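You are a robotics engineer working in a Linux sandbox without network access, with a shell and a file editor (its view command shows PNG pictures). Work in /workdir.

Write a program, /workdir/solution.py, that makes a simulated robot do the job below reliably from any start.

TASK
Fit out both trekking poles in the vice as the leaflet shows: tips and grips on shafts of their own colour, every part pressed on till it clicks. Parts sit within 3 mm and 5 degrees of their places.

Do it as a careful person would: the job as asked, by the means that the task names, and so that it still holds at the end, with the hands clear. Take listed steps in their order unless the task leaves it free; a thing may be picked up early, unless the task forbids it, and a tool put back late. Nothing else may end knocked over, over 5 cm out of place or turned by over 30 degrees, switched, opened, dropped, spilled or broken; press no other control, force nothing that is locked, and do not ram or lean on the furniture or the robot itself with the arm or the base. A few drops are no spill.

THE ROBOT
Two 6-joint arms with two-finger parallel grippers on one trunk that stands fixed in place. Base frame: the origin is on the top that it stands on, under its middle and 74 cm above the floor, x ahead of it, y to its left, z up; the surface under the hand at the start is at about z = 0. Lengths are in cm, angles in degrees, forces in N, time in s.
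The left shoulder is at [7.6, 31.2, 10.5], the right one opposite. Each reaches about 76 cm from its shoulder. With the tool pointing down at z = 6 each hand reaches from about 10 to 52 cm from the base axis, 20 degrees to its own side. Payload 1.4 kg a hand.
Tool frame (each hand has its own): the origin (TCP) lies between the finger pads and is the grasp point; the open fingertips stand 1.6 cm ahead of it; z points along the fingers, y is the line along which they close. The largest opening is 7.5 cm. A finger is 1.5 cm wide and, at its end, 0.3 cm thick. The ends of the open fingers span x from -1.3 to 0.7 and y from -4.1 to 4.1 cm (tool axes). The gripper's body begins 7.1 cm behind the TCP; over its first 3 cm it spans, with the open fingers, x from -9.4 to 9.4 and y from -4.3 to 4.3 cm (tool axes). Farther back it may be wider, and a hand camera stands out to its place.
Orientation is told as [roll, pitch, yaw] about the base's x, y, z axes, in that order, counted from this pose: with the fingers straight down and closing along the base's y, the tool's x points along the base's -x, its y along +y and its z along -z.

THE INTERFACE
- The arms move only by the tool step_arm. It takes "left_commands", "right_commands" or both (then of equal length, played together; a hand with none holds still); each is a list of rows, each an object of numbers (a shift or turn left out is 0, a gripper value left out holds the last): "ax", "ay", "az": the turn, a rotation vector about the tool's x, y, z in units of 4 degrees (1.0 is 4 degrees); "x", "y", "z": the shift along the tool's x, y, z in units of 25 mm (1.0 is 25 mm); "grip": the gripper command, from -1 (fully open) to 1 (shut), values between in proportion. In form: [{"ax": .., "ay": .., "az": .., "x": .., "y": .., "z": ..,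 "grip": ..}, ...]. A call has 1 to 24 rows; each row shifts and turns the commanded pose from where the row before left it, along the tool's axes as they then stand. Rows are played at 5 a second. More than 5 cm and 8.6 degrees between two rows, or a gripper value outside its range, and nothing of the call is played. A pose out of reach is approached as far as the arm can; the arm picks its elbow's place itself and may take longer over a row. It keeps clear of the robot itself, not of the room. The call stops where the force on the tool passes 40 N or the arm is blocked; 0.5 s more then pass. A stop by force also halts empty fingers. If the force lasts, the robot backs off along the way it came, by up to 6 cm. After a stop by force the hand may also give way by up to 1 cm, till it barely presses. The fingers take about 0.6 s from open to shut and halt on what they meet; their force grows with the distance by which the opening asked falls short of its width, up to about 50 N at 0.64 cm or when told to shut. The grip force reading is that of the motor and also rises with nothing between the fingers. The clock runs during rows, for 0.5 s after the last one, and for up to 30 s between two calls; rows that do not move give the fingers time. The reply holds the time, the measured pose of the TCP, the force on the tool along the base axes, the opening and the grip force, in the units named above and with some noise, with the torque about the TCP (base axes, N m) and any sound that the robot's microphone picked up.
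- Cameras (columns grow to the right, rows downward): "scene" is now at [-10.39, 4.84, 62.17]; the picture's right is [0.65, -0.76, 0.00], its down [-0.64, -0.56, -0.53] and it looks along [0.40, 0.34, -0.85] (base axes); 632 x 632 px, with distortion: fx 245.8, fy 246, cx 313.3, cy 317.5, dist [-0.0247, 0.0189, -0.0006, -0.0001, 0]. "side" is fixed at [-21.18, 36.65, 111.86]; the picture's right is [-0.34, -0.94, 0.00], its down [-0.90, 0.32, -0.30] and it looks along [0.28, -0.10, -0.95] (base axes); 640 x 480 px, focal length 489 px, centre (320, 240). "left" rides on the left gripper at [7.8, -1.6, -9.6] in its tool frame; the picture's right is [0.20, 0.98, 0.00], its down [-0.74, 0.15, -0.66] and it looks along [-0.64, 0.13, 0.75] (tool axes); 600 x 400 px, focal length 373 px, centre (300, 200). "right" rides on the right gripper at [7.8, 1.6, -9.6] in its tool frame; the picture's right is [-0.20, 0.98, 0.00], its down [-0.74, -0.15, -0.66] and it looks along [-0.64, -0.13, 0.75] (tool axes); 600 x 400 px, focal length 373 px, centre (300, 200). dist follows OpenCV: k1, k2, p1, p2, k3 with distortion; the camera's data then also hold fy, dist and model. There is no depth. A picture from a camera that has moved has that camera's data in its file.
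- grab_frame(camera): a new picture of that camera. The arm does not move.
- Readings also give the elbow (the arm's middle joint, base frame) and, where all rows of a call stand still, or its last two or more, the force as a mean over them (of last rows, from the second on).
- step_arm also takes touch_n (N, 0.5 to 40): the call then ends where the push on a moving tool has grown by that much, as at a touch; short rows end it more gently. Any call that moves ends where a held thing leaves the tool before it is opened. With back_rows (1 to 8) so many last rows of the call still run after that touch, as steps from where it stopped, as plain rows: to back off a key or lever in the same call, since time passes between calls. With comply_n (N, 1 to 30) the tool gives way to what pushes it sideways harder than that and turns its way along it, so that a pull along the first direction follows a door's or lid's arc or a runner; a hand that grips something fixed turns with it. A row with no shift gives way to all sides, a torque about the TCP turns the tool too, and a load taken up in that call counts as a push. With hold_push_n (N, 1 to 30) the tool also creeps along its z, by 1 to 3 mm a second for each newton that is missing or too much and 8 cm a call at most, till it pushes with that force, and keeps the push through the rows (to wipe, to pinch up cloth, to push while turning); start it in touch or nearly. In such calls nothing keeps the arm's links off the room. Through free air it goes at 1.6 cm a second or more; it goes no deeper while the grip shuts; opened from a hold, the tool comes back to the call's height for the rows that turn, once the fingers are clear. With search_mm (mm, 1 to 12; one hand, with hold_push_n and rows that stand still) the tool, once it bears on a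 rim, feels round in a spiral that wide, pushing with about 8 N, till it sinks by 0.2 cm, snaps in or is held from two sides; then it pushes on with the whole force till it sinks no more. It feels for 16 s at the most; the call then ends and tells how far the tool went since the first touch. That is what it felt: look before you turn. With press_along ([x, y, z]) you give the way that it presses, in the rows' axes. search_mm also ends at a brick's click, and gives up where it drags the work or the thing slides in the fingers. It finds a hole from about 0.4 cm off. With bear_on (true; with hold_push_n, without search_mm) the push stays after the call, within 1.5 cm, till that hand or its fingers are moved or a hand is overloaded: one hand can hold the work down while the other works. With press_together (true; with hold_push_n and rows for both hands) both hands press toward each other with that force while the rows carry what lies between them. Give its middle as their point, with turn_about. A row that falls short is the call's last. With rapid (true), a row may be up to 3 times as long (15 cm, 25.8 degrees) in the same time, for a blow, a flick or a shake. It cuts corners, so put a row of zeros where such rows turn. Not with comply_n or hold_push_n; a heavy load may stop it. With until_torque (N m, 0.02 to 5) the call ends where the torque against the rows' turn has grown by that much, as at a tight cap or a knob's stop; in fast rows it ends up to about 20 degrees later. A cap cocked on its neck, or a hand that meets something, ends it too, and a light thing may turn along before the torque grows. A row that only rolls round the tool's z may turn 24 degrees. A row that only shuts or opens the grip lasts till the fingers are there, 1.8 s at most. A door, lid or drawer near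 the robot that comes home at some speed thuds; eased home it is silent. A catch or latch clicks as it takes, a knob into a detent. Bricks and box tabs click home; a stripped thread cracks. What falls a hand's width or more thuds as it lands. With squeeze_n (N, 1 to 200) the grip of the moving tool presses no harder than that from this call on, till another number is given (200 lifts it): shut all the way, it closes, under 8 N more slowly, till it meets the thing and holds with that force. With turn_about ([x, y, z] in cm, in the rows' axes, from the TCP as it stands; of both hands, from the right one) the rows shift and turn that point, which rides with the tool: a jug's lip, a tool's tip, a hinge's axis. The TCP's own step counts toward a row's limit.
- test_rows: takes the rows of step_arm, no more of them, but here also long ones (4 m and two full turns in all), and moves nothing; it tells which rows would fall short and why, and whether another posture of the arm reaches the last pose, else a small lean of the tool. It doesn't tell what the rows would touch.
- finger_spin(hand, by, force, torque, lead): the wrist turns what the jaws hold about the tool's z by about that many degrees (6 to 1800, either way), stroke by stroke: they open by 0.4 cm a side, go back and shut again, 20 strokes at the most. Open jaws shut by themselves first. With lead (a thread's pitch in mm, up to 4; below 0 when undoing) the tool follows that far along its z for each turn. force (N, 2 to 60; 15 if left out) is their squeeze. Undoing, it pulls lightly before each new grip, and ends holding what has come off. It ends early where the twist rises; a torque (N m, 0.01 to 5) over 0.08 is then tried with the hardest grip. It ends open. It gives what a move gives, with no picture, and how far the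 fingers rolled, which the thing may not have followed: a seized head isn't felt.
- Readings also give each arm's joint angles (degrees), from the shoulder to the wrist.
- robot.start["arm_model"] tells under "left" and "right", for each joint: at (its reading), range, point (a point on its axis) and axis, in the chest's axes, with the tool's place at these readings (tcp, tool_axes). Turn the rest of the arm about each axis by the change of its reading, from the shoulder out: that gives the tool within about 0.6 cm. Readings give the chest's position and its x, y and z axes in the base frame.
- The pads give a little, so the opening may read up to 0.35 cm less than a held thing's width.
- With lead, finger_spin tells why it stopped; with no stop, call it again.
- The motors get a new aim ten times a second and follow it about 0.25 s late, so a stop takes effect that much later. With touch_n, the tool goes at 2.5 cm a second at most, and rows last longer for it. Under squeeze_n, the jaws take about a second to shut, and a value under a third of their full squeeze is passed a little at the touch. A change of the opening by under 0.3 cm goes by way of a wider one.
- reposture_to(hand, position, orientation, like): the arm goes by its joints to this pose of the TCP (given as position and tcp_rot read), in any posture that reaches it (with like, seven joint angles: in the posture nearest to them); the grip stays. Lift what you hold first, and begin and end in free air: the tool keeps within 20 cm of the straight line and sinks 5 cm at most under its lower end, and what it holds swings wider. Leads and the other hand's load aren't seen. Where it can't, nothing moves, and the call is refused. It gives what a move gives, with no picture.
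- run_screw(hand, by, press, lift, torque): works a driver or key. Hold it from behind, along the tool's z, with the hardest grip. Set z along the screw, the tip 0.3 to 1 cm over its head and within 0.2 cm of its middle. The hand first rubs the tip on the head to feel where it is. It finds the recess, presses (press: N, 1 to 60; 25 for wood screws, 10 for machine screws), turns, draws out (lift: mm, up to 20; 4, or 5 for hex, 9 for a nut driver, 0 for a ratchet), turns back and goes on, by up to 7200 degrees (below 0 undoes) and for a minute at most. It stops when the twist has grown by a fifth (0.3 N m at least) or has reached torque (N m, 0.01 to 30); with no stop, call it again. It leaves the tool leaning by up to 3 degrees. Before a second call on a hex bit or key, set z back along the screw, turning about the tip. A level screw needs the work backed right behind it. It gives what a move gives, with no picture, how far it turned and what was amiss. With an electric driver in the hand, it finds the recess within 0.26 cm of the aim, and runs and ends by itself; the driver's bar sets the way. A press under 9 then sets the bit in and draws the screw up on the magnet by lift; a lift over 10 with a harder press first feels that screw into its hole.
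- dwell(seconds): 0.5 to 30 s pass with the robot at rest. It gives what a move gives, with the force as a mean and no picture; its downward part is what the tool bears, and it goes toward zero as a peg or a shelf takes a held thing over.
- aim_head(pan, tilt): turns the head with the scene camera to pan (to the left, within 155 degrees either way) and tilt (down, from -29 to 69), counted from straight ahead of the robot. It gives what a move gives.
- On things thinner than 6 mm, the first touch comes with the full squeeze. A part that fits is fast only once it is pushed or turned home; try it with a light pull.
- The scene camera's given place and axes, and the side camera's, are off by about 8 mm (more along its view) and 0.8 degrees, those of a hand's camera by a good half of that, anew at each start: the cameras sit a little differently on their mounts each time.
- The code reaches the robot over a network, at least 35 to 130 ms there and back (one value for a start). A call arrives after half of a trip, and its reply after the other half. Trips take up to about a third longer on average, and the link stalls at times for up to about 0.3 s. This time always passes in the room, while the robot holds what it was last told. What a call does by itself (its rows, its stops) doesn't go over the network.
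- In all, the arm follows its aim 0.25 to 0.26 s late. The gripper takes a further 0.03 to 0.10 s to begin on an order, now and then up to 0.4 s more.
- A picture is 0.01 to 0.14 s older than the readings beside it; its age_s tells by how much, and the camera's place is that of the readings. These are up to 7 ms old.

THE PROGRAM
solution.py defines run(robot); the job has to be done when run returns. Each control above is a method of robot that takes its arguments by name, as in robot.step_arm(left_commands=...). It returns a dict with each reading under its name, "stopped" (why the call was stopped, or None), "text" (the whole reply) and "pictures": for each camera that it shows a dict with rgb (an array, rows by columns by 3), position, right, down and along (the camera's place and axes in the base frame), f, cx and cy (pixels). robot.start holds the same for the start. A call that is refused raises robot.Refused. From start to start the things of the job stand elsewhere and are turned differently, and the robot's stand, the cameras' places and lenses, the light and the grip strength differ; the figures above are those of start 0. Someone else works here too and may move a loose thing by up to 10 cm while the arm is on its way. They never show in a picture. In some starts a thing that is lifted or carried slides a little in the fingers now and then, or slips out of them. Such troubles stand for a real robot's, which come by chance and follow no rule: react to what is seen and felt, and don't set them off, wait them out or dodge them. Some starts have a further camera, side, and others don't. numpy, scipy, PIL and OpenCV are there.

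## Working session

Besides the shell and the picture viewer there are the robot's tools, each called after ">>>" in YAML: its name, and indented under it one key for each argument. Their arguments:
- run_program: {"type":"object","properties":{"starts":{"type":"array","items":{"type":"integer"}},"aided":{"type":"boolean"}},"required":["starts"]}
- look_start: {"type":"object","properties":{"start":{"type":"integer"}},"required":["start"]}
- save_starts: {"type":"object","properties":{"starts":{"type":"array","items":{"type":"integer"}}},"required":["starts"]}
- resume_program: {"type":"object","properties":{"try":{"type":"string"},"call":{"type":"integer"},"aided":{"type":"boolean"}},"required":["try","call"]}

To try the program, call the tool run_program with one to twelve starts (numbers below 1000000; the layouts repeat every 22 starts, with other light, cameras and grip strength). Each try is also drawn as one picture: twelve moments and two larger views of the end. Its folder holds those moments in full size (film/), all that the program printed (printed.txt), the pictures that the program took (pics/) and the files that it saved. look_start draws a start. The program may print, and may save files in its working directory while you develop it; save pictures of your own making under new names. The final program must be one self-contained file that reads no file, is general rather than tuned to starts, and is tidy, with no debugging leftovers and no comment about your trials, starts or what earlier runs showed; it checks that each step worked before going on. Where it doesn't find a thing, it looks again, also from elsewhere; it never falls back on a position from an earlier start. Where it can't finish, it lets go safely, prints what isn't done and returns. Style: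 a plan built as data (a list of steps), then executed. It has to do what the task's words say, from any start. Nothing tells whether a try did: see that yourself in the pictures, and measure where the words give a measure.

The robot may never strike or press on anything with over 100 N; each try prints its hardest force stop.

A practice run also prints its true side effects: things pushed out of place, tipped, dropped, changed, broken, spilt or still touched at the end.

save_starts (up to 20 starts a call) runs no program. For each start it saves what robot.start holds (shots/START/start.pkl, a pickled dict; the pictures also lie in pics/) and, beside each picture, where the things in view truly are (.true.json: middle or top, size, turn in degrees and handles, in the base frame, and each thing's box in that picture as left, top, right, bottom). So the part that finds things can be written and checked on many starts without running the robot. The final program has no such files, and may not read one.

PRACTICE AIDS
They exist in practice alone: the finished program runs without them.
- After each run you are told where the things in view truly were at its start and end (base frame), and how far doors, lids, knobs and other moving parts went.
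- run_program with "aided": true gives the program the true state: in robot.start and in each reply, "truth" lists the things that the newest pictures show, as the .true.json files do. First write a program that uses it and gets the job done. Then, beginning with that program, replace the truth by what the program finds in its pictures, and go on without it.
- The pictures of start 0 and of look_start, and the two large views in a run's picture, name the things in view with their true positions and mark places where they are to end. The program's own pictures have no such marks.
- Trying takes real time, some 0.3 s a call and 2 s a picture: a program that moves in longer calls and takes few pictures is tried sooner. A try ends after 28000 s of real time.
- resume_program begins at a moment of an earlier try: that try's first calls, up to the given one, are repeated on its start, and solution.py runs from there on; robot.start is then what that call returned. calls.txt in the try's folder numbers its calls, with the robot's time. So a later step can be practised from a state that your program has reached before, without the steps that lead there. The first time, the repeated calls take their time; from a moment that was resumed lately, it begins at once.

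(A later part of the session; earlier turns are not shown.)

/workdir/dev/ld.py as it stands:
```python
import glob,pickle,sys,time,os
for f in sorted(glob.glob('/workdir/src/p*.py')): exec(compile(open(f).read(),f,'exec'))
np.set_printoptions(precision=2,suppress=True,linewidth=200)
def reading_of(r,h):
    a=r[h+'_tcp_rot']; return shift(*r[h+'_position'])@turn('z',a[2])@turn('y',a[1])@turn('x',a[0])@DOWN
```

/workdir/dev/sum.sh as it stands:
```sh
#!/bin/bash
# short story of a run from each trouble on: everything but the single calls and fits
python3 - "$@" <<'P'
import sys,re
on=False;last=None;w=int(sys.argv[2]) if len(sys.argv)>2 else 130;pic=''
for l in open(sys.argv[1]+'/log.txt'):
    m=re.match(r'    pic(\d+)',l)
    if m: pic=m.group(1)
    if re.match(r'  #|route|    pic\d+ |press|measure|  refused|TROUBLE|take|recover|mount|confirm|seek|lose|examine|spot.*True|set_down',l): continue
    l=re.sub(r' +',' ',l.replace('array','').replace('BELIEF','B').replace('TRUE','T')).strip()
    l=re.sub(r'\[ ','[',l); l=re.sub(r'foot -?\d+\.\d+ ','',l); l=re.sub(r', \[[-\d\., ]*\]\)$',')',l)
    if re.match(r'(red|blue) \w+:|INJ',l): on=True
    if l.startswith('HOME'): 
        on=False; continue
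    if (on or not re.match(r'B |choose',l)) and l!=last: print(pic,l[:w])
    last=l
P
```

```bash
cd /workdir; cat src/p4_pictures.py src/p6_arm.py
```

```text
# ---------------------------------------------------------------- pictures

TONE = np.array([[0.3, 0.3, 0.3], [0.71, 0.0, -0.71], [0.41, -0.82, 0.41]], np.float32)
# How bright a round part (first row) and what lies behind it may be: the hand shades neither, the one or the other.
LIGHTS = np.array([[1.0, 0.4, 1.15], [1.0, 0.8, 0.5]])


def tone(rgb):
    """Log brightness and two log colour ratios; differences of these do not depend on the light."""
    return np.log(np.asarray(rgb, np.float32) + 14) @ TONE.T


def sample(image, uv):
    where = (uv - 0.5).astype(np.float32).reshape(len(uv), -1, 2)
    return cv2.remap(image, where, None, cv2.INTER_LINEAR, borderMode=cv2.BORDER_REPLICATE).reshape(*uv.shape[:-1], -1)


def likeness(step, wants):
    """1 where a step of tone is one of those wanted, 0 where there is none or another."""
    best, whole = 0, (step * step).sum(-1)
    for want in np.moveaxis(np.float32(wants), -2, 0):
        size = np.maximum((want * want).sum(-1), 0.03)
        gain = (step * want).sum(-1) / size
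        across = np.maximum(whole - gain * gain * size, 0) / (size * np.maximum(gain, 0.6) ** 2 + 0.02)
        best = np.maximum(best, np.clip(gain / 0.6, 0, 1) * np.clip(1 - 1.6 * across, 0, 1))
    return best


def keep(table, rows):
    return {key: column[rows] for key, column in table.items()}


def cast(solids, eye, rays):
    """What rays meet among solids [(shape, pose)] and the table: distance, index, paint and shaded colour.

    They pass through what is right at the eye, which is the camera's own housing.
    """
    depth = np.where(rays[:, 2] < -1e-3, -eye[2] / np.minimum(rays[:, 2], -1e-3), 1e4)
    who, paint, rise = np.full(len(rays), -1), np.zeros(len(rays), int), np.ones(len(rays))
    for index, (shape, T) in enumerate(solids):
        to = moved(T, shape.middle) - eye
        near = np.flatnonzero(to @ to - (rays @ to) ** 2 < shape.bound ** 2)
        if len(near):
            t, paints, normals = shape.hit(moved(inverse(T), eye), rays[near] @ T[:3, :3])
            first = (t < depth[near]) & (t > 3)
            near = near[first]
            depth[near], who[near], paint[near], rise[near] = t[first], index, paints[first], normals[first] @ T[2, :3]
    return depth, who, paint, RGB[paint] * (0.75 + 0.25 * rise[:, None])


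class Picture:
    """A picture with its lens. Poses of cameras have x to the right, y down and z along the view."""

    def __init__(self, reply, name):
        shot, self.camera = reply['pictures'][name], f'{name} camera'
        self.rgb = cv2.GaussianBlur(shot['rgb'].astype(np.float32), (0, 0), 0.6)
        self.tones, self.blurred = tone(self.rgb), {}
        self.size = np.array(self.rgb.shape[1::-1])
        self.focal, self.centre = np.array([shot['f'], shot.get('fy', shot['f'])]), np.array([shot['cx'], shot['cy']])
        self.distortion = shot.get('dist', np.zeros(5))
        self.given = shift(*shot['position'])
        u, _, vt = np.linalg.svd(np.c_[shot['right'], shot['down'], shot['along']])
        self.given[:3, :3] = u @ vt

    def project(self, camera, points):
        """The pixels of points; those behind the camera fall far outside."""
        X = moved(inverse(camera), points)
        x, y = np.moveaxis(X[..., :2] / np.maximum(X[..., 2:], 1e-3), -1, 0)
        k1, k2, p1, p2, k3 = self.distortion
        r2 = np.minimum(x * x + y * y, 4)
        gain = 1 + r2 * (k1 + r2 * (k2 + r2 * k3))
        x, y = x * gain + 2 * p1 * x * y + p2 * (r2 + 2 * x * x), y * gain + p1 * (r2 + 2 * y * y) + 2 * p2 * x * y
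        return np.stack([x, y], -1) * self.focal + self.centre

    def shows(self, uv, border=3):
        return ((uv > border) & (uv < self.size - border)).all(-1)

    def rays(self, camera, uv):
        return unit(np.c_[(uv - self.centre) / self.focal, np.ones(len(uv))]) @ camera[:3, :3].T

    def flow(self, camera, points):
        """How the pixels of points move as these shift and turn about the camera."""
        X = moved(inverse(camera), points)
        J = np.zeros((len(points), 2, 3))
        J[:, 0, 0] = J[:, 1, 1] = 1
        J[:, :, 2] = -X[:, :2] / X[:, 2:]
        J = J * (self.focal / X[:, 2:])[..., None] @ camera[:3, :3].T
        return np.concatenate([J, np.cross((points - camera[:3, 3])[:, None], J)], -1)

    def outline(self, camera, solids, wanted, spacing=4.0):
        """The edges of the wanted solids that should show, each with its step of tone in the three lights."""
        eye, found = camera[:3, 3], [(np.zeros(0, int), np.zeros((0, 3)), np.zeros((0, 3)))]
        for index in wanted:
            shape, T = solids[index]
            gap = spacing * max(np.linalg.norm(moved(T, shape.middle) - eye), 8) / self.focal[0]
            points, along = shape.edges(moved(inverse(T), eye), gap)
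            found.append((np.full(len(points), index), moved(T, points), along @ T[:3, :3].T))
        e = dict(zip(('who', 'point', 'along'), map(np.concatenate, zip(*found))))
        e['uv'] = self.project(camera, e['point'])
        e = keep(e, self.shows(e['uv']))
        e['normal'] = unit(self.project(camera, e['point'] + 0.01 * e['along']) - e['uv'])[:, ::-1] * [1, -1]
        distance = np.linalg.norm(e['point'] - eye, axis=1)
        seen = (cast(solids, eye, unit(e['point'] - eye))[0] > distance - 0.25) & (distance > 8)
        own, tones, paints = np.zeros(len(seen), bool), [], []
        for side in (-1.3, 1.3):
            depth, who, paint, colour = cast(solids, eye, self.rays(camera, e['uv'] + side * e['normal']))
            mine = who == e['who']
            own |= mine
            seen &= (depth > distance - np.where(mine, 1.2, 0.3)) | (who < 0)
            seen &= mine | (paint != PAINT['robot'])
            tones.append(tone(colour[:, None] * np.where(mine[:, None], *LIGHTS[:, None])[..., None]))
            paints.append(paint)
        e['want'] = tones[1] - tones[0]
        flat = np.array([isinstance(solids[index][0], Block) for index in e['who']], bool)
        e['want'][flat] = e['want'][flat, :1]
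        return keep(e, seen & own & (paints[0] != paints[1]) & (np.linalg.norm(e['want'][:, 0], axis=1) > 0.16))

    def shading(self, camera, solids, index):
        """How well light and dark within the outline of a solid go with its form, from -1 to 1."""
        (shape, T), eye = solids[index], camera[:3, 3]
        uv = self.project(camera, moved(T, shape.cloud))
        uv = grid(*(np.linspace(low, high, 32) for low, high in zip(uv.min(0), uv.max(0))))
        rays = self.rays(camera, uv)
        inside = np.uint8((cast(solids, eye, rays)[1] == index) & self.shows(uv)).reshape(32, 32)
        inside = np.flatnonzero(cv2.erode(inside, np.ones((5, 5), np.uint8), borderValue=0))
        if len(inside) < 40:
            return 0
        _, paint, normal = shape.hit(moved(inverse(T), eye), rays[inside] @ T[:3, :3])
        wanted = tone(RGB[paint])[:, 0] + (normal @ T[:3, :3].T * (0.25 * UP - 0.2 * rays[inside])).sum(1)
        seen = sample(self.tones, uv[inside, None])[:, 0, 0]
        return unit(wanted - wanted.mean()) @ unit(seen - seen.mean())

    def agreement(self, edges, uv, blur):
        """How well the edges would match, were they at uv (candidates by edges by 2)."""
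        if blur not in self.blurred:
            self.blurred[blur] = cv2.GaussianBlur(self.tones, (0, 0), blur)
        image, off = self.blurred[blur], edges['normal'] * (1.3 * blur + 0.7)
        return likeness(sample(image, uv + off) - sample(image, uv - off), 0.8 * edges['want']).mean(1)

    def locate(self, edges, reach):
        """The offset of each edge along its normal, and how well it matches there."""
        s = np.arange(-2 * reach - 8, 2 * reach + 9) / 2
        at = edges['uv'][:, None] + s[:, None] * edges['normal'][:, None]
        aside = 0.8 * edges['normal'][:, None, ::-1] * [1, -1]
        rgb = (sample(self.rgb, at + aside) + sample(self.rgb, at - aside)) / 2
        tones, step, s = tone(rgb), rgb[:, 8:] - rgb[:, :-8], s[4:-4]
        slope = ((rgb[:, 5:-3] - rgb[:, 3:-5]) * unit(step)).sum(-1)
        crisp = np.clip(slope / (0.22 * np.linalg.norm(step, axis=-1) + 1), 0, 1)
        match = crisp * likeness(tones[:, 8:] - tones[:, :-8], edges['want'][:, None]) * (np.abs(s) <= reach + 0.5)
        match[:, 1:-1] *= (slope[:, 1:-1] >= slope[:, :-2]) & (slope[:, 1:-1] > slope[:, 2:])
        rows, best = np.arange(len(match)), (match * np.exp(-0.5 * (s / reach) ** 2)).argmax(1).clip(1, len(s) - 2)
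        a, b, c = (slope[rows, best + k] for k in (-1, 0, 1))
        return s[best] + np.clip((a - c) / np.minimum(a - 2 * b + c, -1e-6), -1, 1) / 4, match[rows, best]


# ---------------------------------------------------------------- finding things from afar, by their colours

SHADES = {'table': (0, 0, 0), 'board': (-0.62, 0.18, 0.05), 'vice': (-0.5, -0.35, 0.04), 'red': (-0.66, 0.6, 0.44),
          'blue': (-0.58, -0.92, 0.04), 'paper': (0.2, -0.19, 0.03), 'dark': (-1.15, -0.27, 0.05)}
CELL = 0.5


def shade_maps(tones, table):
    """For each shade a map of where it shows. The shades count from the table's tone, the mode of `table`."""
    wood = table[(table[:, 1] > 0.12) & (table[:, 2] < 0)]
    mode = np.median(wood if len(wood) > 20 else table, 0)
    for _ in range(4):
        near = table[np.linalg.norm((table - mode) * [0.5, 1, 1], axis=1) < 0.09]
        mode = near.mean(0) if len(near) else mode
    off = np.stack([(((tones - mode - np.float32(s)) * np.float32([0.45, 1, 1])) ** 2).sum(-1) for s in SHADES.values()])
    nearest = off.argmin(0)
    return {name: np.float32((nearest == i) & (off[i] < (0.45 if name in COLOURS else 0.17) ** 2))
            for i, name in enumerate(SHADES)}


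def stencil(frame, kinds):
    """How a frame with these kinds of parts looks from afar: [(shade, height, points on that level, weight)]."""
    if frame == 'vice':
        along = np.arange(-16, 17, 2)
        return [('vice', 3, grid((-1.8, 1.8), along), 1.5), ('table', 0, grid((7,), along), 0.5),
                ('red', 3.6, grid((0,), (13.5, 4.5)), 0.5), ('blue', 3.6, grid((0,), (-13.5, -4.5)), 0.5)]
    if frame == 'leaflet':
        across = np.arange(-20, 21, 2.5)
        return ([('paper', z, grid((-9.6 + 0.55 * z,), across), 0.4) for z in (1, 4, 8, 13, 19, 25)]
                + [('table', z, grid((-9.6 + 0.55 * z,), (-22.5, 22.5)), 0.2) for z in (1, 4, 8)]
                + [('table', 0, grid((-11,), across), 1.0)])
    rim = np.r_[grid((-8.7, 8.7), np.arange(-5.7, 6, 1.9)), grid(np.arange(-7, 8, 2), (-5.7, 5.7))]
    marks = {'tip': [(frame, 2.5)], 'basket': [('dark', 2)], 'foot': [], 'cap': [('dark', 2)],
             'grip': [(frame, z) for z in (3, 6, 9, 12)]}
    return ([('board', 1, rim, 2.0), ('board', 1, grid((-4.5, 1.5), (-4, 0, 4)), 0.5), ('table', 0.5, rim * (1.22, 1.32), 1.5)]
            + [(shade, z, peg_place(frame, kind)[None, :2, 3], 0.25) for kind in kinds for shade, z in marks[kind]])


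def find(picture, camera, layers, area, yaws):
    """Where in the area (x0, x1, y0, y1) a stencil fits best: x, y, yaw and a score from 0 to 1."""
    pad = math.ceil(max(np.hypot(*points.T).max() for _, _, points, _ in layers) / CELL) + 1
    xs, ys = (np.arange(round(a / CELL) - pad, round(b / CELL) + pad) * CELL for a, b in (area[:2], area[2:]))
    plane = np.stack(np.meshgrid(xs, ys, [0.0], indexing='ij'), -1)[:, :, 0]
    top = picture.project(camera, grid(np.arange(0, 36, 1.5), np.arange(-70, 70, 1.5), (0,)))
    top = top[picture.shows(top)]
    if len(top) < 20:
        return 0, 0, 0, 0
    shades = shade_maps(picture.tones, sample(picture.tones, top[:, None])[:, 0])
    levels = []
    for shade, z, _, _ in layers:
        uv = np.float32(picture.project(camera, plane + z * UP).clip(-9, 999) - 0.5)
        levels.append(cv2.GaussianBlur(cv2.remap(shades[shade], uv, None, cv2.INTER_LINEAR, borderValue=0.3), (0, 0), 0.9))
    n, m, best = len(xs) - 2 * pad, len(ys) - 2 * pad, (-np.inf,)
    for yaw in yaws:
        score = 0
        for level, (_, _, points, weight) in zip(levels, layers):
            cells = np.rint(points @ turn('z', yaw)[:2, :2].T / CELL).astype(int) + pad
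            score = score + weight * np.log(0.2 + 0.8 * sum(level[i:i + n, j:j + m] for i, j in cells) / len(cells))
        i, j = np.unravel_index(score.argmax(), score.shape)
        best = max(best, (score[i, j], xs[i + pad], ys[j + pad], yaw))
    return (*best[1:], math.exp(best[0] / sum(layer[3] for layer in layers)))


# ---------------------------------------------------------------- moving the arm

class Arm:
    """One arm, steered in true poses."""

    def __init__(self, robot, side, belief):
        self.robot, self.side, self.belief, self.reply = robot, side, belief, robot.start
        self.linkage = Linkage(side)
        self.body = Body(self.linkage.sign)
        self.q, self.opening = self.linkage.joints(self.reading()), self.read('gripper_width')
        self.mount = inverse(self.reading()) @ Picture(robot.start, side).given
        self.resting, self.load, self.clicks, self.tuned = self.q, None, 0, False
        belief.add_arm(self)

    def read(self, name):
        return self.reply[f'{self.side}_{name}']

    def reading(self):
        roll, pitch, yaw = self.read('tcp_rot')
        return shift(*self.read('position')) @ turn('z', yaw) @ turn('y', pitch) @ turn('x', roll) @ DOWN

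    def tool(self):
        return self.belief.pose(self.side)

    def joints_for(self, tool):
        return self.belief.joints_for(self.side, tool)

    def solids(self, q):
        return self.body.solids(self.belief.links(self.side, q), self.opening)

    def facing(self, point):
        return bearing(point - self.linkage.base)

    def reach(self, point):
        return np.linalg.norm((point - self.linkage.base)[..., :2], axis=-1)

    def note(self, reply, reading):
        q = self.linkage.joints(reading)
        self.belief.forget_stray(self.side, np.abs(q - self.q).max())
        self.q, self.opening = q, self.read('gripper_width')
        self.clicks += 'snap' in str(reply.get('heard'))

    def photo(self):
        reply = self.robot.grab_frame(camera=self.side)
        picture = Picture(reply, self.side)
        self.note(reply, picture.given @ inverse(self.mount))
        return picture

    def play(self, rows, **options):
        self.reply = self.robot.step_arm(**{self.side + '_commands': rows}, **options)
        self.note(self.reply, self.reading())
        if self.load and (self.opening < 0.3 or 'left the tool' in str(self.reply['stopped'])):
            self.load = None
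            raise Trouble('it has slipped out of the fingers')
        return self.reply['stopped']

    def rows(self, path):
        """The rows that lead through a list of joint angles."""
        poses = [self.linkage.links(q)[-1] for q in path]
        steps = [between(shift(), inverse(a) @ b) / spread(2.5, 2.5, 2.5, 4, 4, 4) for a, b in zip(poses, poses[1:])]
        return [dict(zip(('x', 'y', 'z', 'ax', 'ay', 'az'), map(float, step))) for step in steps]

    def sweep(self, q0, q1, pace):
        """Joint angles evenly from q0 to q1, at most pace cm or twice as many degrees apart."""
        poses = [self.linkage.links(q)[-1] for q in np.linspace(q0, q1, 7)]
        distance, angle = np.max([apart(a, b) for a, b in zip(poses, poses[1:])], 0) * 6
        return np.linspace(q0, q1, math.ceil(max(distance, angle / 2, 1e-3) / pace) + 1)

    def glide(self, goal, pace=2.4, **options):
        """Move the joints to the goal, starting and ending gently."""
        start = self.q
        count = len(self.sweep(start, goal, pace))
        stops = np.linspace(start, goal, math.ceil(count / 23) + 1)
        for a, b in zip(stops, stops[1:]):
            shares = (1 - np.cos(np.linspace(0, math.pi, math.ceil(count / (len(stops) - 1)) + 2))) / 2
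            stopped = self.play(self.rows([a + (b - a) * s for s in shares]), **options)
            if stopped:
                raise Trouble(f'the arm was stopped: {stopped}')

    def line(self, tool, pace):
        """Joint angles along a straight line to a true pose."""
        start = self.tool()
        distance, angle = apart(start, tool)
        shares = np.linspace(0, 1, min(24, math.ceil(max(distance, angle / 2, 1e-3) / pace)) + 1)
        path = [self.joints_for(nudge(start, between(start, tool) * s)) for s in shares[1:]]
        if any(q is None for q in path):
            raise Trouble('a pose is out of reach')
        return [self.q] + path

    def slide(self, tool, pace=0.8, **options):
        stopped = self.play(self.rows(self.line(tool, pace)), **options)
        if stopped:
            raise Trouble(f'the arm was stopped: {stopped}')

    def feel(self, tool, force):
        """Go straight to a true pose unless the hand meets that force; returns whether it did."""
        return bool(self.play(self.rows(self.line(tool, 0.2)), touch_n=force))

    def open_to(self, width):
        self.play([{'grip': float(np.clip(1 - width / 3.75, -1, 1))}])

    def obstacles(self, but=()):
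        """Points on everything that the arm must keep off. While it works, the other arm rests."""
        belief, other = self.belief, self.belief.arms[SIDES[self.side == 'left']]
        solids = [solid for name, solid in belief.solids().items()
                  if name not in but and not (self.load and belief.things[name].frame == 'part')]
        solids += other.solids(other.resting)
        pegs = [moved(belief.pose(colour) @ peg_place(colour, kind), [(0, 0, 1.6)])
                for colour in COLOURS for kind in ('tip', 'grip', 'cap')]
        points = np.concatenate([moved(T, shape.cloud) for shape, T in solids] + pegs + [moved(belief.pose('vice'), WALLS)])
        return points[self.reach(points) < 75]

    def room(self, q, cloud, opening=None):
        """The least gaps from the hand with its load to the table or a cloud of points, from the hand to its
        own arm, and from the arm to the cloud."""
        body, links = self.body, self.belief.links(self.side, q)
        hand = body.finger_solids(shift(), opening or self.opening) + [(block, shift()) for block in body.hand]
        hand += [(self.load, self.belief.rests['part'][1])] if self.load else []
        gaps = []
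        for points in (cloud, np.concatenate([moved(links[name], own) for name, own in body.own.items()])):
            near = moved(inverse(links['tool']), points)
            near = near[(np.abs(near + (0, 0, 4)) < (16, 10, 20)).all(1)]
            gaps.append(min(block.gap(moved(inverse(T), near)).min(initial=5) for block, T in hand))
        gaps[0] = min(gaps[0], moved(links['tool'], body.corners)[:, 2].min(), moved(links['tool'], body.tips)[:, 2].min() + 2)
        return np.array(gaps + [min(block.gap(moved(inverse(links[name]), cloud)).min() for name, block in body.links.items())])

    def options(self, candidates, cloud, opening=None, wanted=2.0):
        """Of candidates (cost, true tool poses, choice), those that the arm can follow: (cost, joint angles, choice).

        They come cheapest first; it adds to the cost to be near a joint's end or nearer than wanted to anything.
        """
        queue = [(cost, n, False, poses, choice) for n, (cost, poses, choice) in enumerate(candidates)]
        heapq.heapify(queue)
        while queue:
            cost, n, checked, path, choice = heapq.heappop(queue)
            if checked:
                yield cost, path, choice
                continue
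            path = [self.joints_for(T) for T in path]
            leeway = min(map(self.linkage.leeway, path))
            if leeway > 2:
                shares = np.min([self.room(q, cloud, opening) for q in path], 0) / (wanted, 2.2, 2.2)
                cost += np.maximum(0, 1 - shares) ** 2 @ (40, 15, 30)
                cost += max(0, 6 - leeway) + max(0, 35 - min(q[2] for q in path)) / 4
                if shares.min() > 0.12:
                    heapq.heappush(queue, (cost, n, True, path, choice))

    def first_allowed(self, options, tries=8):
        """The first of the options that the robot itself does not refuse and to which there is a way, or None."""
        for option in itertools.islice(options, tries):
            if self.allowed(*option[1][:2]) and self.route(self.q, option[1][0]):
                return option
        return None

    def raised(self, q, height, reach=(0, 99)):
        """Joint angles with the tool at least so high and drawn within reach, leaning no more than it must."""
        tool = self.linkage.links(q)[-1]
        out = tool[:2, 3] - self.linkage.base[:2]
        spot = np.r_[self.linkage.base[:2] + unit(out) * np.clip(np.linalg.norm(out), *reach), max(height, tool[2, 3])]
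        if np.linalg.norm(spot - tool[:3, 3]) < 0.5:
            return q
        yaw, tilt = bearing(tool[:3, 1]) - 90, math.degrees(math.atan2(-tool[2, 0], -tool[2, 2]))
        for share, lean in itertools.product((1, 0.5, 0), (0, 3, 6, 10, -5, 15, 20, -10, 25, 30, -20, 40, 50, -30, 60, -45, 75, 90)):
            lifted = self.linkage.joints(pointing(spot, bearing(out) + share * wrapped(yaw - bearing(out)), tilt + lean))
            if self.linkage.leeway(lifted) > 3:
                return lifted
        return q

    def route(self, start, goal):
        """The stops of a way from start to goal that keeps off everything, as low as that allows; None if there is none."""
        cloud, tools = self.obstacles(), [self.linkage.links(q)[-1] for q in (start, goal)]
        rooms = [np.maximum(self.room(q, cloud) - 0.2, 0.1) for q in (start, goal)]
        room_at = functools.cache(lambda *q: self.room(np.array(q), cloud))

        def roomy(q, widening, share):
            """Whether there is a share of the room wanted; near its ends the way may be as tight as these are."""
            tool = self.linkage.links(q)[-1]
            wanted = [(2.5, 2.0, 1.2)] + [room + widening * apart(end, tool)[0] for end, room in zip(tools, rooms)]
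            return (room_at(*q) >= share * np.min(wanted, 0)).all()

        def clear(stops, demands):
            return all(roomy(q, *demands) for a, b in zip(stops, stops[1:]) for q in self.sweep(a, b, 1.5)[1:-1])

        ways = [[start, goal]]
        for height, reach in itertools.product(range(10, 32, 3), ((13, 99), (15, 18))):
            ups = [[q, self.raised(q, min(height, tool[2, 3] + 7)), self.raised(q, height, reach)] for q, tool in zip((start, goal), tools)]
            ways.append(ups[0] + ups[1][::-1])
        for demands, stops in itertools.product(((0.3, 1), (0.15, 1), (0.08, 1), (0.08, 0.8), (0.08, 0.6), (0.08, 0.4)), ways):
            if clear(stops, demands):
                for i in range(len(stops) - 2, 0, -1):
                    if clear([stops[i - 1], stops[i + 1]], demands):
                        del stops[i]
                return stops
        return None

    def travel(self, goal):
        stops = goal is not None and self.route(self.q, goal)
        if not stops:
            raise Trouble('there is no clear way')
        for stop in stops[1:]:
            self.glide(stop)

    def rest(self):
        """Take the hand high up, and as far off to its own side as there is room."""
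        cloud = self.obstacles()
        poses = [standing(*self.linkage.base[:2], yaw * self.linkage.sign) @ pointing((19, 0, 22), 0, 15) for yaw in (55, 40, 25, 10, 0)]
        self.resting = max(map(self.linkage.joints, poses), key=lambda q: min(4, *self.room(q, cloud)[::2]))
        if np.abs(self.q - self.resting).max() > 3:
            self.travel(self.resting)

    def allowed(self, *path):
        """Whether the robot would follow these joint angles, coming from high above, with a little to spare."""
        last = self.linkage.links(path[-1])[-1]
        nearer = self.linkage.joints(shift(*unit((self.linkage.base - last[:3, 3]) * (1, 1, 0)) * 0.5) @ last)
        stops = [self.q, self.raised(self.q, 22, (15, 99)), self.raised(path[0], 22, (15, 99)), path[0]]
        way = [q for a, b, n in zip(stops, stops[1:], (4, 9, 4)) for q in np.linspace(a, b, n, endpoint=False)]
        reply = self.robot.test_rows(**{self.side + '_commands': self.rows([*way, *path, nearer])})
        return 'short' not in reply['text']
```

```bash
cd /workdir; cat dev/dbg.py; cat dev/ov2.py dev/rp.py dev/ed.py
```

```text
# ================= dev harness
import pickle, time, traceback
np.set_printoptions(precision=2, suppress=True, linewidth=200)
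LOG = open('log.txt', 'w'); SHOTS = []; TRUTH = {}; SEEN = {}
def log(*a):
    print(*a, file=LOG); LOG.flush()
def watch(truth, n):
    TRUTH['all'] = truth
    for t in truth:
        if 'board' in t['name'] or 'leaflet' in t['name']:
            old = SEEN.get(t['name']); new = np.r_[t['centre'][:2], t['yaw']]
            if old is not None and np.abs((new - old) * [1, 1, .2]).max() > 0.35: log('MOVED', t['name'], old, new, 'call', n)
            if old is None or np.abs((new - old) * [1, 1, .2]).max() > 0.35: SEEN[t['name']] = new
class Spy:
    def __init__(s, robot):
        s._r = robot; s.start = robot.start; s.Refused = robot.Refused; s.n = 0
        if s.start.get('truth'): watch(s.start['truth'], 0)
    def __getattr__(s, name):
        def call(**kw):
            injected = False
            if name == 'step_arm' and DROP.get('now'):
                DROP['now'] = False; key = [k for k in kw if 'commands' in k][0]; rows = [dict(r) for r in kw[key]]
                k = int(RNG.integers(0, max(1, len(rows) - 2))); rows = rows[:k + 2]; rows[k]['grip'] = float(np.clip(1 - (DROP['width'] + 1.5) / 3.75, -1, 1))
                kw = {key: rows + [{}]}; log('INJECTED DROP at row', k); injected = True
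            r = getattr(s._r, name)(**kw); s.n += 1
            if injected: r['stopped'] = 'the held thing left the tool (injected)'
            if r.get('truth'): watch(r['truth'], s.n)
            if name == 'step_arm':
                h = 'left' if 'left_commands' in kw else 'right'; rows = kw[h + '_commands']
                opt = {k: v for k, v in kw.items() if 'commands' not in k}
                extra = {k: v for k, v in r.items() if not k.startswith(('left_', 'right_', 'chest', 'head', 'left j', 'right j')) and k not in ('text', 'truth', 'pictures', 'clock') and v}
                log(f"  #{s.n} t={r['clock']:.0f} {h[0].upper()} {len(rows)} rows", opt or '', 'grip %.2f' % rows[0]['grip'] if 'grip' in rows[0] else '', np.array(r[h + '_position']), 'F', np.array(r[h + '_force']), 'w', r[h + '_gripper_width'], r[h + '_finger_force'], extra or '')
            elif name == 'test_rows':
                if 'short' in r['text']: log('  refused:', r['text'][-110:])
            elif name != 'grab_frame': log(f'  #{s.n}', name, kw, r.get('stopped'), r.get('heard'))
            return r
        return call
def wrap_method(cls, name, after=None):
    old = getattr(cls, name)
    def new(self, *a, **k):
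        if after is None: log(name, *[x for x in a if isinstance(x, (str, int, float))])
        try: out = old(self, *a, **k)
        except Trouble as t:
            log('TROUBLE in', name, t); raise
        if after: after(self, out, *a, **k)
        return out
    setattr(cls, name, new)
def frames_of(B): return {n: B.pose(n) for n in (*SIDES, *B.rests)}
def snapshot(B):
    return dict(x=B.x.copy(), P=B.P.astype(np.float32), rests=dict(B.rests), things={n: (t.frame, t.at) for n, t in B.things.items()},
                arms={s: (a.q.copy(), a.opening) for s, a in B.arms.items()})
_fit = Belief.fit
def fit(self, picture, frame, *a, **k):
    if not SHOTS or SHOTS[-1]['id'] is not picture.given:
        SHOTS.append(dict(id=picture.given, jpg=picture.jpg, shot=picture.meta, camera=picture.camera, marks=[], truth=TRUTH.get('all'), before=snapshot(self)))
    f0 = frames_of(self); m = _fit(self, picture, frame, *a, **k); f1 = frames_of(self); side = picture.camera.split()[0]
    if frame in SIDES: d = self.x[self.SLOTS[picture.camera]]
    elif frame == 'part' and self.rests['part'][0] in SIDES: d = between(inverse(f0[side]) @ f0['part'], inverse(f1[side]) @ f1['part'])
    elif side in SIDES: d = between(f0[side], f0[frame] @ inverse(f1[frame]) @ f1[side])
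    else: d = between(f0[frame], f1[frame])
    e = self.edges(picture, frame)
    good = np.zeros(0, bool)
    if len(e['uv']):
        off, q = picture.locate(e, 2); good = (q > .3) & (abs(off) < 1.8)
    SHOTS[-1]['marks'].append((frame, e['uv'], good)); SHOTS[-1]['frames'] = f1
    log(f'    pic{len(SHOTS) - 1} {frame:5s}', np.r_[d[:3], np.degrees(d[3:])], f"{'ok' if m else 'FAILED'} {good.mean() if len(good) else 0:.2f} n={len(good)}", {str(k): round(float(v), 1) for k, v in (m or {}).items() if v < .45} or '')
    return m
Belief.fit = fit
_pinit = Picture.__init__
def pinit(self, reply, name):
    _pinit(self, reply, name); shot = reply['pictures'][name]
    self.jpg = cv2.imencode('.png', shot['rgb'])[1]; self.meta = {k: v for k, v in shot.items() if k != 'rgb'}
Picture.__init__ = pinit
def true_near(name, p):
    c = [t for t in TRUTH.get('all') or () if name in t['name']]
    return min(c, key=lambda t: np.linalg.norm(np.array(t['centre']) - p)) if c else None
_shading = Picture.shading
def shading(self, *a):
    v = _shading(self, *a); SHOTS[-1].setdefault('shading', []).append(v); log(f'    pic{len(SHOTS) - 1} shading {v:.2f}'); return v
Picture.shading = shading
def report(f, part):
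    T = f.belief.pose(part); p = moved(T, f.belief.things[part].shape.middle); kind = part.split()[1]
    t = true_near({'grip': 'pole grip'}.get(kind, kind), p)
    log('    BELIEF', part, p, 'foot %.2f' % T[2, 3], 'tilt %.1f' % math.degrees(math.acos(min(1, T[2, 2]))), 'TRUE', t and (t['centre'], t['tilt'], t['foot_top_z']))
def dump():
    pickle.dump(SHOTS, open('shots.pkl', 'wb'))
wrap_method(Fitter, 'choose', lambda s, out, part, *a: out and log('choose', part, out[0].side, 'lean %.0f hold %.1f' % (-tilt_of(out[1] @ DOWN, 0), out[1][2, 3]), 'twist %.0f' % wrapped(out[2] - out[0].facing(s.belief.pose(part)[:3, 3]))))
for n in ('take', 'mount', 'press', 'set_down', 'seek', 'confirm', 'examine', 'lose', 'recover', 'holds_fast', 'shove', 'overview', 'measure'): wrap_method(Fitter, n)
for n in ('take', 'let_go'): wrap_method(Fitter, n, lambda s, out, part: report(s, part))
for n in ('confirm', 'seek_on_stub'): wrap_method(Fitter, n, lambda s, out, part: out and report(s, part))
wrap_method(Fitter, 'fit_out', lambda s, out, part: log('HOME', part))
DROP = {}; RNG = np.random.default_rng(0)
_choose = Fitter.choose; SHOVED = set()
def choose(self, part):
    if self.belief.things[part].frame == 'part' and not self.on_stub(part) and part not in SHOVED and self.belief.things[part].shape.top < (7 if self.belief.pose(part)[2, 2] > .9 else 99):
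        SHOVED.add(part)
        if RNG.random() < CHANCE.get('shove', 0): log('INJECTED no hand'); return None
    return _choose(self, part)
Fitter.choose = choose
_locate = Fitter.locate
def locate(self, part):
    _locate(self, part); frame = self.belief.things[part].frame
    if frame in COLOURS and part not in SHOVED and RNG.random() < CHANCE.get('board', 0):
        SHOVED.add(part); a = RNG.uniform(0, 7); d = RNG.uniform(3, 10); T = shift(d * math.cos(a), d * math.sin(a)) @ self.belief.rests[frame][1] @ turn('z', RNG.uniform(-20, 20))
        pts = moved(inverse(self.belief.pose('vice')) @ T, self.belief.things[f'{frame} board'].shape.cloud)
        if np.abs(pts[:, 1]).min() > 20: log('INJECTED board shift', frame, T[:2, 3] - self.belief.rests[frame][1][:2, 3]); self.belief.rests[frame] = 'base', T
Fitter.locate = locate
_play = Arm.play
def play(self, rows, **options):
    part = next((p for p in PARTS if self.belief.things[p].frame == 'part'), None)
    if self.load and part in DROP and 'grip' not in rows[0]:
        DROP[part] -= 1
        if DROP[part] < 0: del DROP[part]; DROP.update(now=True, width=self.opening)
    return _play(self, rows, **options)
Arm.play = play
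wrap_method(Fitter, 'spot', lambda s, out, frame, *a: log('spot', frame, out, s.belief.pose(frame)[:2, 3]))
wrap_method(Evidence, 'patches', lambda s, out: log('patches', [spot for _, spot in out]))
wrap_method(Arm, 'route', lambda s, out, *a: log('route', np.array([s.linkage.links(q)[-1][2, 3] for q in out or ()])))
_evidence = Evidence.__init__
def evidence(self, belief, picture, shape):
    SHOTS.append(dict(id=picture.given, jpg=picture.jpg, shot=picture.meta, camera=picture.camera, marks=[], truth=TRUTH.get('all'), before=snapshot(belief),
                      lost=[n for n, t in belief.things.items() if t.shape is shape][0]))
    log(f'    pic{len(SHOTS) - 1} evidence'); _evidence(self, belief, picture, shape)
Evidence.__init__ = evidence
def print(*a, file=None, _print=print):
    _print(*a, file=LOG)
_run = run
def run(robot):
    t0 = time.time(); global RNG
    RNG = np.random.default_rng(int(robot.start['pictures']['scene']['rgb'].astype(int).sum()) + SALT)
    for p in PARTS:
        if RNG.random() < CHANCE.get(p.split()[1], 0): DROP[p] = int(RNG.choice([0, 1, 1, 2, 2, 2, 3, 3, 4]))
    log('DROPS', DROP)
    try: _run(Spy(robot))
    except Exception: log(traceback.format_exc()); __import__('sys').stdout.write('CRASH\n')
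    finally: log('real time', time.time() - t0); dump()
# usage: ov2.py "[(run,idx),...]" cols width [nomarks]
import sys,pickle,numpy as np,cv2,functools,glob
L=functools.cache(lambda r:pickle.load(open(glob.glob(f'/workdir/runs/{r}')[0]+'/shots.pkl','rb')))
cols=int(sys.argv[2]); w=int(sys.argv[3]); ims=[]
for r,i in eval(sys.argv[1]):
    if i>=len(L(r)): continue
    s=L(r)[i]; im=cv2.resize(cv2.imdecode(s['jpg'],1),None,fx=2,fy=2,interpolation=cv2.INTER_CUBIC); im=np.uint8(255*(im/255.)**.75)
    if len(sys.argv)<5:
      for fr,uv,good in s['marks']:
        for (u,v),g in zip(uv,good): cv2.circle(im,(int(u*32-8),int(v*32-8)),30,(0,255,0) if g else (255,0,255),-1,cv2.LINE_AA,4)
    im=cv2.resize(np.ascontiguousarray(im[::-1,::-1] if 'scene' not in s['camera'] else im),(w,w*2//3),interpolation=cv2.INTER_AREA)
    cv2.putText(im,f"{r[-7:]} {i}",(4,16),0,0.55,(255,255,0),2); ims.append(im)
while len(ims)%cols: ims.append(ims[0]*0)
cv2.imwrite('/workdir/dev/m0.png',np.vstack([np.hstack(ims[i:i+cols]) for i in range(0,len(ims),cols)])[...,::-1])
# offline replay of logged snapshots
exec(open('/workdir/dev/ld.py').read())
@functools.cache
def shots(run): return pickle.load(open(glob.glob(f'/workdir/runs/{run}')[0]+'/shots.pkl','rb'))
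def restore(snap):
    B=Belief(); B.x=snap['x'].copy(); B.P=snap['P'].astype(float); B.rests=dict(snap['rests'])
    for n,(f,at) in snap['things'].items():
        if n in B.things: B.things[n].frame,B.things[n].at=f,at
    for s,(q,o) in snap['arms'].items():
        a=Arm.__new__(Arm); a.side,a.belief,a.linkage=s,B,Linkage(s); a.body=Body(a.linkage.sign); a.q,a.opening,a.resting=q.copy(),o,q.copy()
        a.mount=B.rests[f'{s} camera'][1]; a.load=None; B.arms[s]=a
    return B
def picture_of(s):
    name=s['camera'].split()[0]
    return Picture({'pictures':{name:dict(s['shot'],rgb=cv2.imdecode(s['jpg'],1))}},name)
def load(run,i):
    s=shots(run)[i]; return restore(s['before']),picture_of(s),s
def canvas(s,k=2):
    im=cv2.resize(cv2.imdecode(s['jpg'],1),None,fx=k,fy=k,interpolation=cv2.INTER_CUBIC); return np.uint8(255*(im/255.)**.75)
def dots(im,uv,c,k=2,r=1.3):
    for u,v in uv:
        if abs(u)<2000 and abs(v)<2000: cv2.circle(im,(int(u*16*k-8),int(v*16*k-8)),int(r*16),c,-1,cv2.LINE_AA,4)
def sheet(ims,cols,path='/workdir/dev/m0.png'):
    ims=list(ims)
    while len(ims)%cols: ims.append(ims[0]*0)
    cv2.imwrite(path,np.vstack([np.hstack(ims[i:i+cols]) for i in range(0,len(ims),cols)])[...,::-1])
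def true_of(s,name,near=None):
    kind=name.split()[1]; c=[t for t in s['truth'] or () if {'grip':'pole grip'}.get(kind,kind) in t['name']]
    return min(c,key=lambda t:np.linalg.norm(np.array(t['centre'])-near)) if c else None
def crop(im,c,r,k):
    c=(np.array(c)*k).astype(int); R=r*k; im=cv2.copyMakeBorder(im,4*R,4*R,4*R,4*R,0); c=c.clip(-3*R,np.array(im.shape[1::-1])-5*R)+4*R
    return np.ascontiguousarray(im[c[1]-R:c[1]+R,c[0]-R:c[0]+R][::-1,::-1])
def loose_shots(runs,kinds):
    """pictures in which a loose part was fitted from the base frame: (run, i, name, fitted pose)"""
    for run in runs:
        S=shots(run)
        for i,s in enumerate(S[:-1]):
            b=S[i+1]['before']; name=[n for n,(f,_) in b['things'].items() if f=='part']
            if name and name[0].split()[1] in kinds and b['rests']['part'][0]=='base' and any(m[0]=='part' for m in s['marks']):
                yield run,i,name[0],s['frames']['part']
def sub(p,a,b):
    p='/workdir/'+p if '/' in p else __import__('glob').glob(f'/workdir/src/{p}_*.py')[0]
    s=open(p).read(); assert s.count(a)==1,(p,s.count(a),a); open(p,'w').write(s.replace(a,b))
```

```bash
cd /workdir; for s in 30 25 40; do echo == $s; dev/sum.sh runs/017_start$s 150 | head -28; done
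```

```text
== 30
 DROPS {'red tip': 4, 'blue foot': 0, 'blue cap': 3}
11 INJECTED DROP at row 0
11 red tip: it has slipped out of the fingers
14 patches [([17.13, 37.4 , 3.2 ])]
16 patches [([17.25, 37.33, 3.2 ])]
16 overview
17 patches []
19 patches [([17.12, 37.22, 3.2 ])]
21 patches [([17.25, 37.33, 3.2 ])]
23 patches []
79 red tip: it is nowhere to be seen
82 patches [([17.19, 37.51, 3.2 ])]
84 patches [([17.53, 37.44, 3.2 ])]
84 overview
85 patches []
87 patches [([17.39, 37.33, 3.2 ])]
89 patches [([17.33, 37.45, 3.2 ])]
91 patches []
141 red tip: it is nowhere to be seen
144 patches [([17.24, 37.94, 3.2 ])]
146 patches [([17.38, 37.49, 3.2 ])]
146 overview
147 patches []
149 patches [([17.26, 37.37, 3.2 ])]
151 patches [([17.56, 37.45, 3.2 ])]
153 patches []
203 red tip: it is nowhere to be seen
206 patches [([17.38, 37.33, 3.2 ])]
== 25
 DROPS {'red tip': 3, 'red basket': 3, 'blue basket': 2, 'red foot': 1, 'blue foot': 3, 'red cap': 1}
12 INJECTED DROP at row 0
12 red tip: it has slipped out of the fingers
13 B red tip [16.12 -3.38 10.56] tilt 6.9 T ([17.3, -5.4, 9.8], 40)
13 choose red tip right lean 0 hold 2.9 twist 48
20 red tip: it is not where it should be
23 patches [([22.7 , 7.08, 0. ])]
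25 patches []
25 overview
26 patches [([21. , -5.75, -0. ])]
28 patches [([21.41, 3.77, 0. ])]
30 patches [([19.9 , 0.76, 0. ])]
32 patches [([22.16, 6.26, 0. ])]
34 patches [([24.46, 9.24, 0. ])]
36 patches []
38 patches [([15.96, -7.06, 3.2 ]), ([17.71, -14.46, 3.2 ])]
40 patches [([21.61, -8.55, 0. ])]
42 patches [([27.19, 10.94, 1. ])]
44 patches [([22.1 , -19.05, 0. ])]
46 patches []
48 patches [([25.16, 9.67, 0.01])]
50 patches []
54 patches [([22.31, 9.18, 0.43])]
56 patches []
94 red tip: it is nowhere to be seen
97 patches [([22.18, 6.73, 0. ])]
99 patches []
99 overview
== 40
 DROPS {'red tip': 2, 'blue tip': 1, 'blue foot': 2}
10 INJECTED DROP at row 6
10 red tip: it has slipped out of the fingers
13 patches [([15.42, 14.64, 1. ])]
15 patches [([15.13, 14.7 , 1. ])]
16 B red tip [15.76 14.77 2.48] tilt 88.4 T ([15.3, 14.6, 2.8], 79)
16 INJECTED no hand
16 shove red tip
17 overview
18 red tip: there is no place to look from
20 B red tip [15.63 14.85 2.65] tilt 85.5 T ([15.3, 14.6, 2.8], 79)
20 shove red tip
21 red tip: no hand could get at it
22 red tip: the red basket has been moved
24 patches [([19.03, 14.66, 1. ]), ([15.15, 2.37, 1.43])]
26 patches [([19.11, 14.51, 1. ])]
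28 patches [([16.41, 1.77, 0.45])]
31 patches [([15.23, 11.66, 1. ])]
33 patches [([15.44, 12.07, 1. ])]
33 overview
34 patches [([13.6 , 11.38, 1. ])]
36 patches [([13.95, 11.43, 1. ])]
38 patches [([15.42, 11.83, 1. ])]
40 patches [([14. , 11.39, 1. ])]
42 patches [([14.07, 11.25, 1. ])]
44 patches []
46 patches [([13.97, 11.35, 1. ])]
48 patches [([13.94, 11.19, 1. ])]Exception ignored on flushing sys.stdout:
BrokenPipeError: [Errno 32] Broken pipe
Exception ignored on flushing sys.stdout:
BrokenPipeError: [Errno 32] Broken pipe
```

```bash
cd /workdir; export OMP_NUM_THREADS=1; python3 dev/ov2.py "[('017_start30',11),('017_start30',12),('017_start30',14),('017_start25',12),('017_start25',13),('017_start25',19),('017_start40',15),('017_start40',33),('017_start40',38)]" 3 520 nomarks; grep -n -B14 -A3 "INJECTED DROP" runs/017_start30/log.txt | cut -c1-190 | head -24;  grep -n -B8 -A3 "INJECTED DROP" runs/017_start25/log.txt | cut -c1-190 | head -14
```

```text
55-  #38 t=81 L 6 rows   [ 6.51 49.41  7.2 ] F [-0.2  0.  -2.1] w 1.54 55.7 
56-    pic10 part  [-0.1  -0.   -0.03 -0.04 -0.57  0.  ] ok 0.88 n=75 
57-    pic10 shading 0.04
58-    pic10 red   [-0.    0.05 -0.04 -0.03  0.02 -0.07] ok 0.96 n=264 
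59-    BELIEF red tip [ 6.99 48.24  7.59] foot 4.01 tilt 0.5 TRUE ([7.6, 48.5, 7.6], 0, [4.0, 11.2])
60-route [ 7.25 19.   19.   11.89]
61-mount red tip
62-route [ 7.25 19.   19.   11.89]
63-  #41 t=87 L 8 rows   [ 6.5  49.39 18.96] F [-0.9 -1.3 -2.4] w 1.54 55.1 
64-  #42 t=92 L 24 rows   [16.65 37.76 19.02] F [0.1 0.9 1.4] w 1.54 54.8 
65-  #43 t=94 L 7 rows   [15.45 36.65 11.75] F [0.5 1.5 0.7] w 1.54 55.0 
66-    pic11 part  [ 0.02  0.01 -0.02 -0.09 -0.14  0.  ] ok 0.95 n=75 
67-    pic11 shading 0.11
68-    pic11 vice  [ 0.03 -0.03  0.03 -0.07 -0.01  0.28] ok 0.91 n=128 
69:INJECTED DROP at row 0
70-  #45 t=97 L 3 rows  grip 0.19 [15.58 36.89 10.76] F [ 0.  -0.4  0. ] w 3.02 0.0 {'stopped': 'the held thing left the tool (injected)'}
71-TROUBLE in mount it has slipped out of the fingers
72-red tip: it has slipped out of the fingers
61-route [ 6.93 12.37 12.37]
62-mount red tip
63-route [ 6.93 12.37 12.37]
64-  #42 t=83 L 14 rows   [11.64 13.11 12.41] F [ 0.   0.3 -1.4] w 1.53 53.2 
65-  #43 t=86 L 10 rows   [17.03 -2.44 12.41] F [-0.2  0.4 -0.9] w 1.53 52.8 
66-    pic12 part  [ 0.01  0.01 -0.01 -0.06 -0.    0.  ] ok 0.90 n=78 
67-    pic12 shading -0.06
68-    pic12 vice  [-0.01 -0.01  0.    0.01 -0.01 -0.04] ok 0.95 n=111 
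69:INJECTED DROP at row 0
70-  #45 t=88 L 3 rows  grip 0.19 [16.8  -2.23 11.35] F [-0.8  2.1 -0.9] w 3.03 0.1 {'stopped': 'the held thing left the tool (injected)'}
71-TROUBLE in mount it has slipped out of the fingers
72-red tip: it has slipped out of the fingers
```

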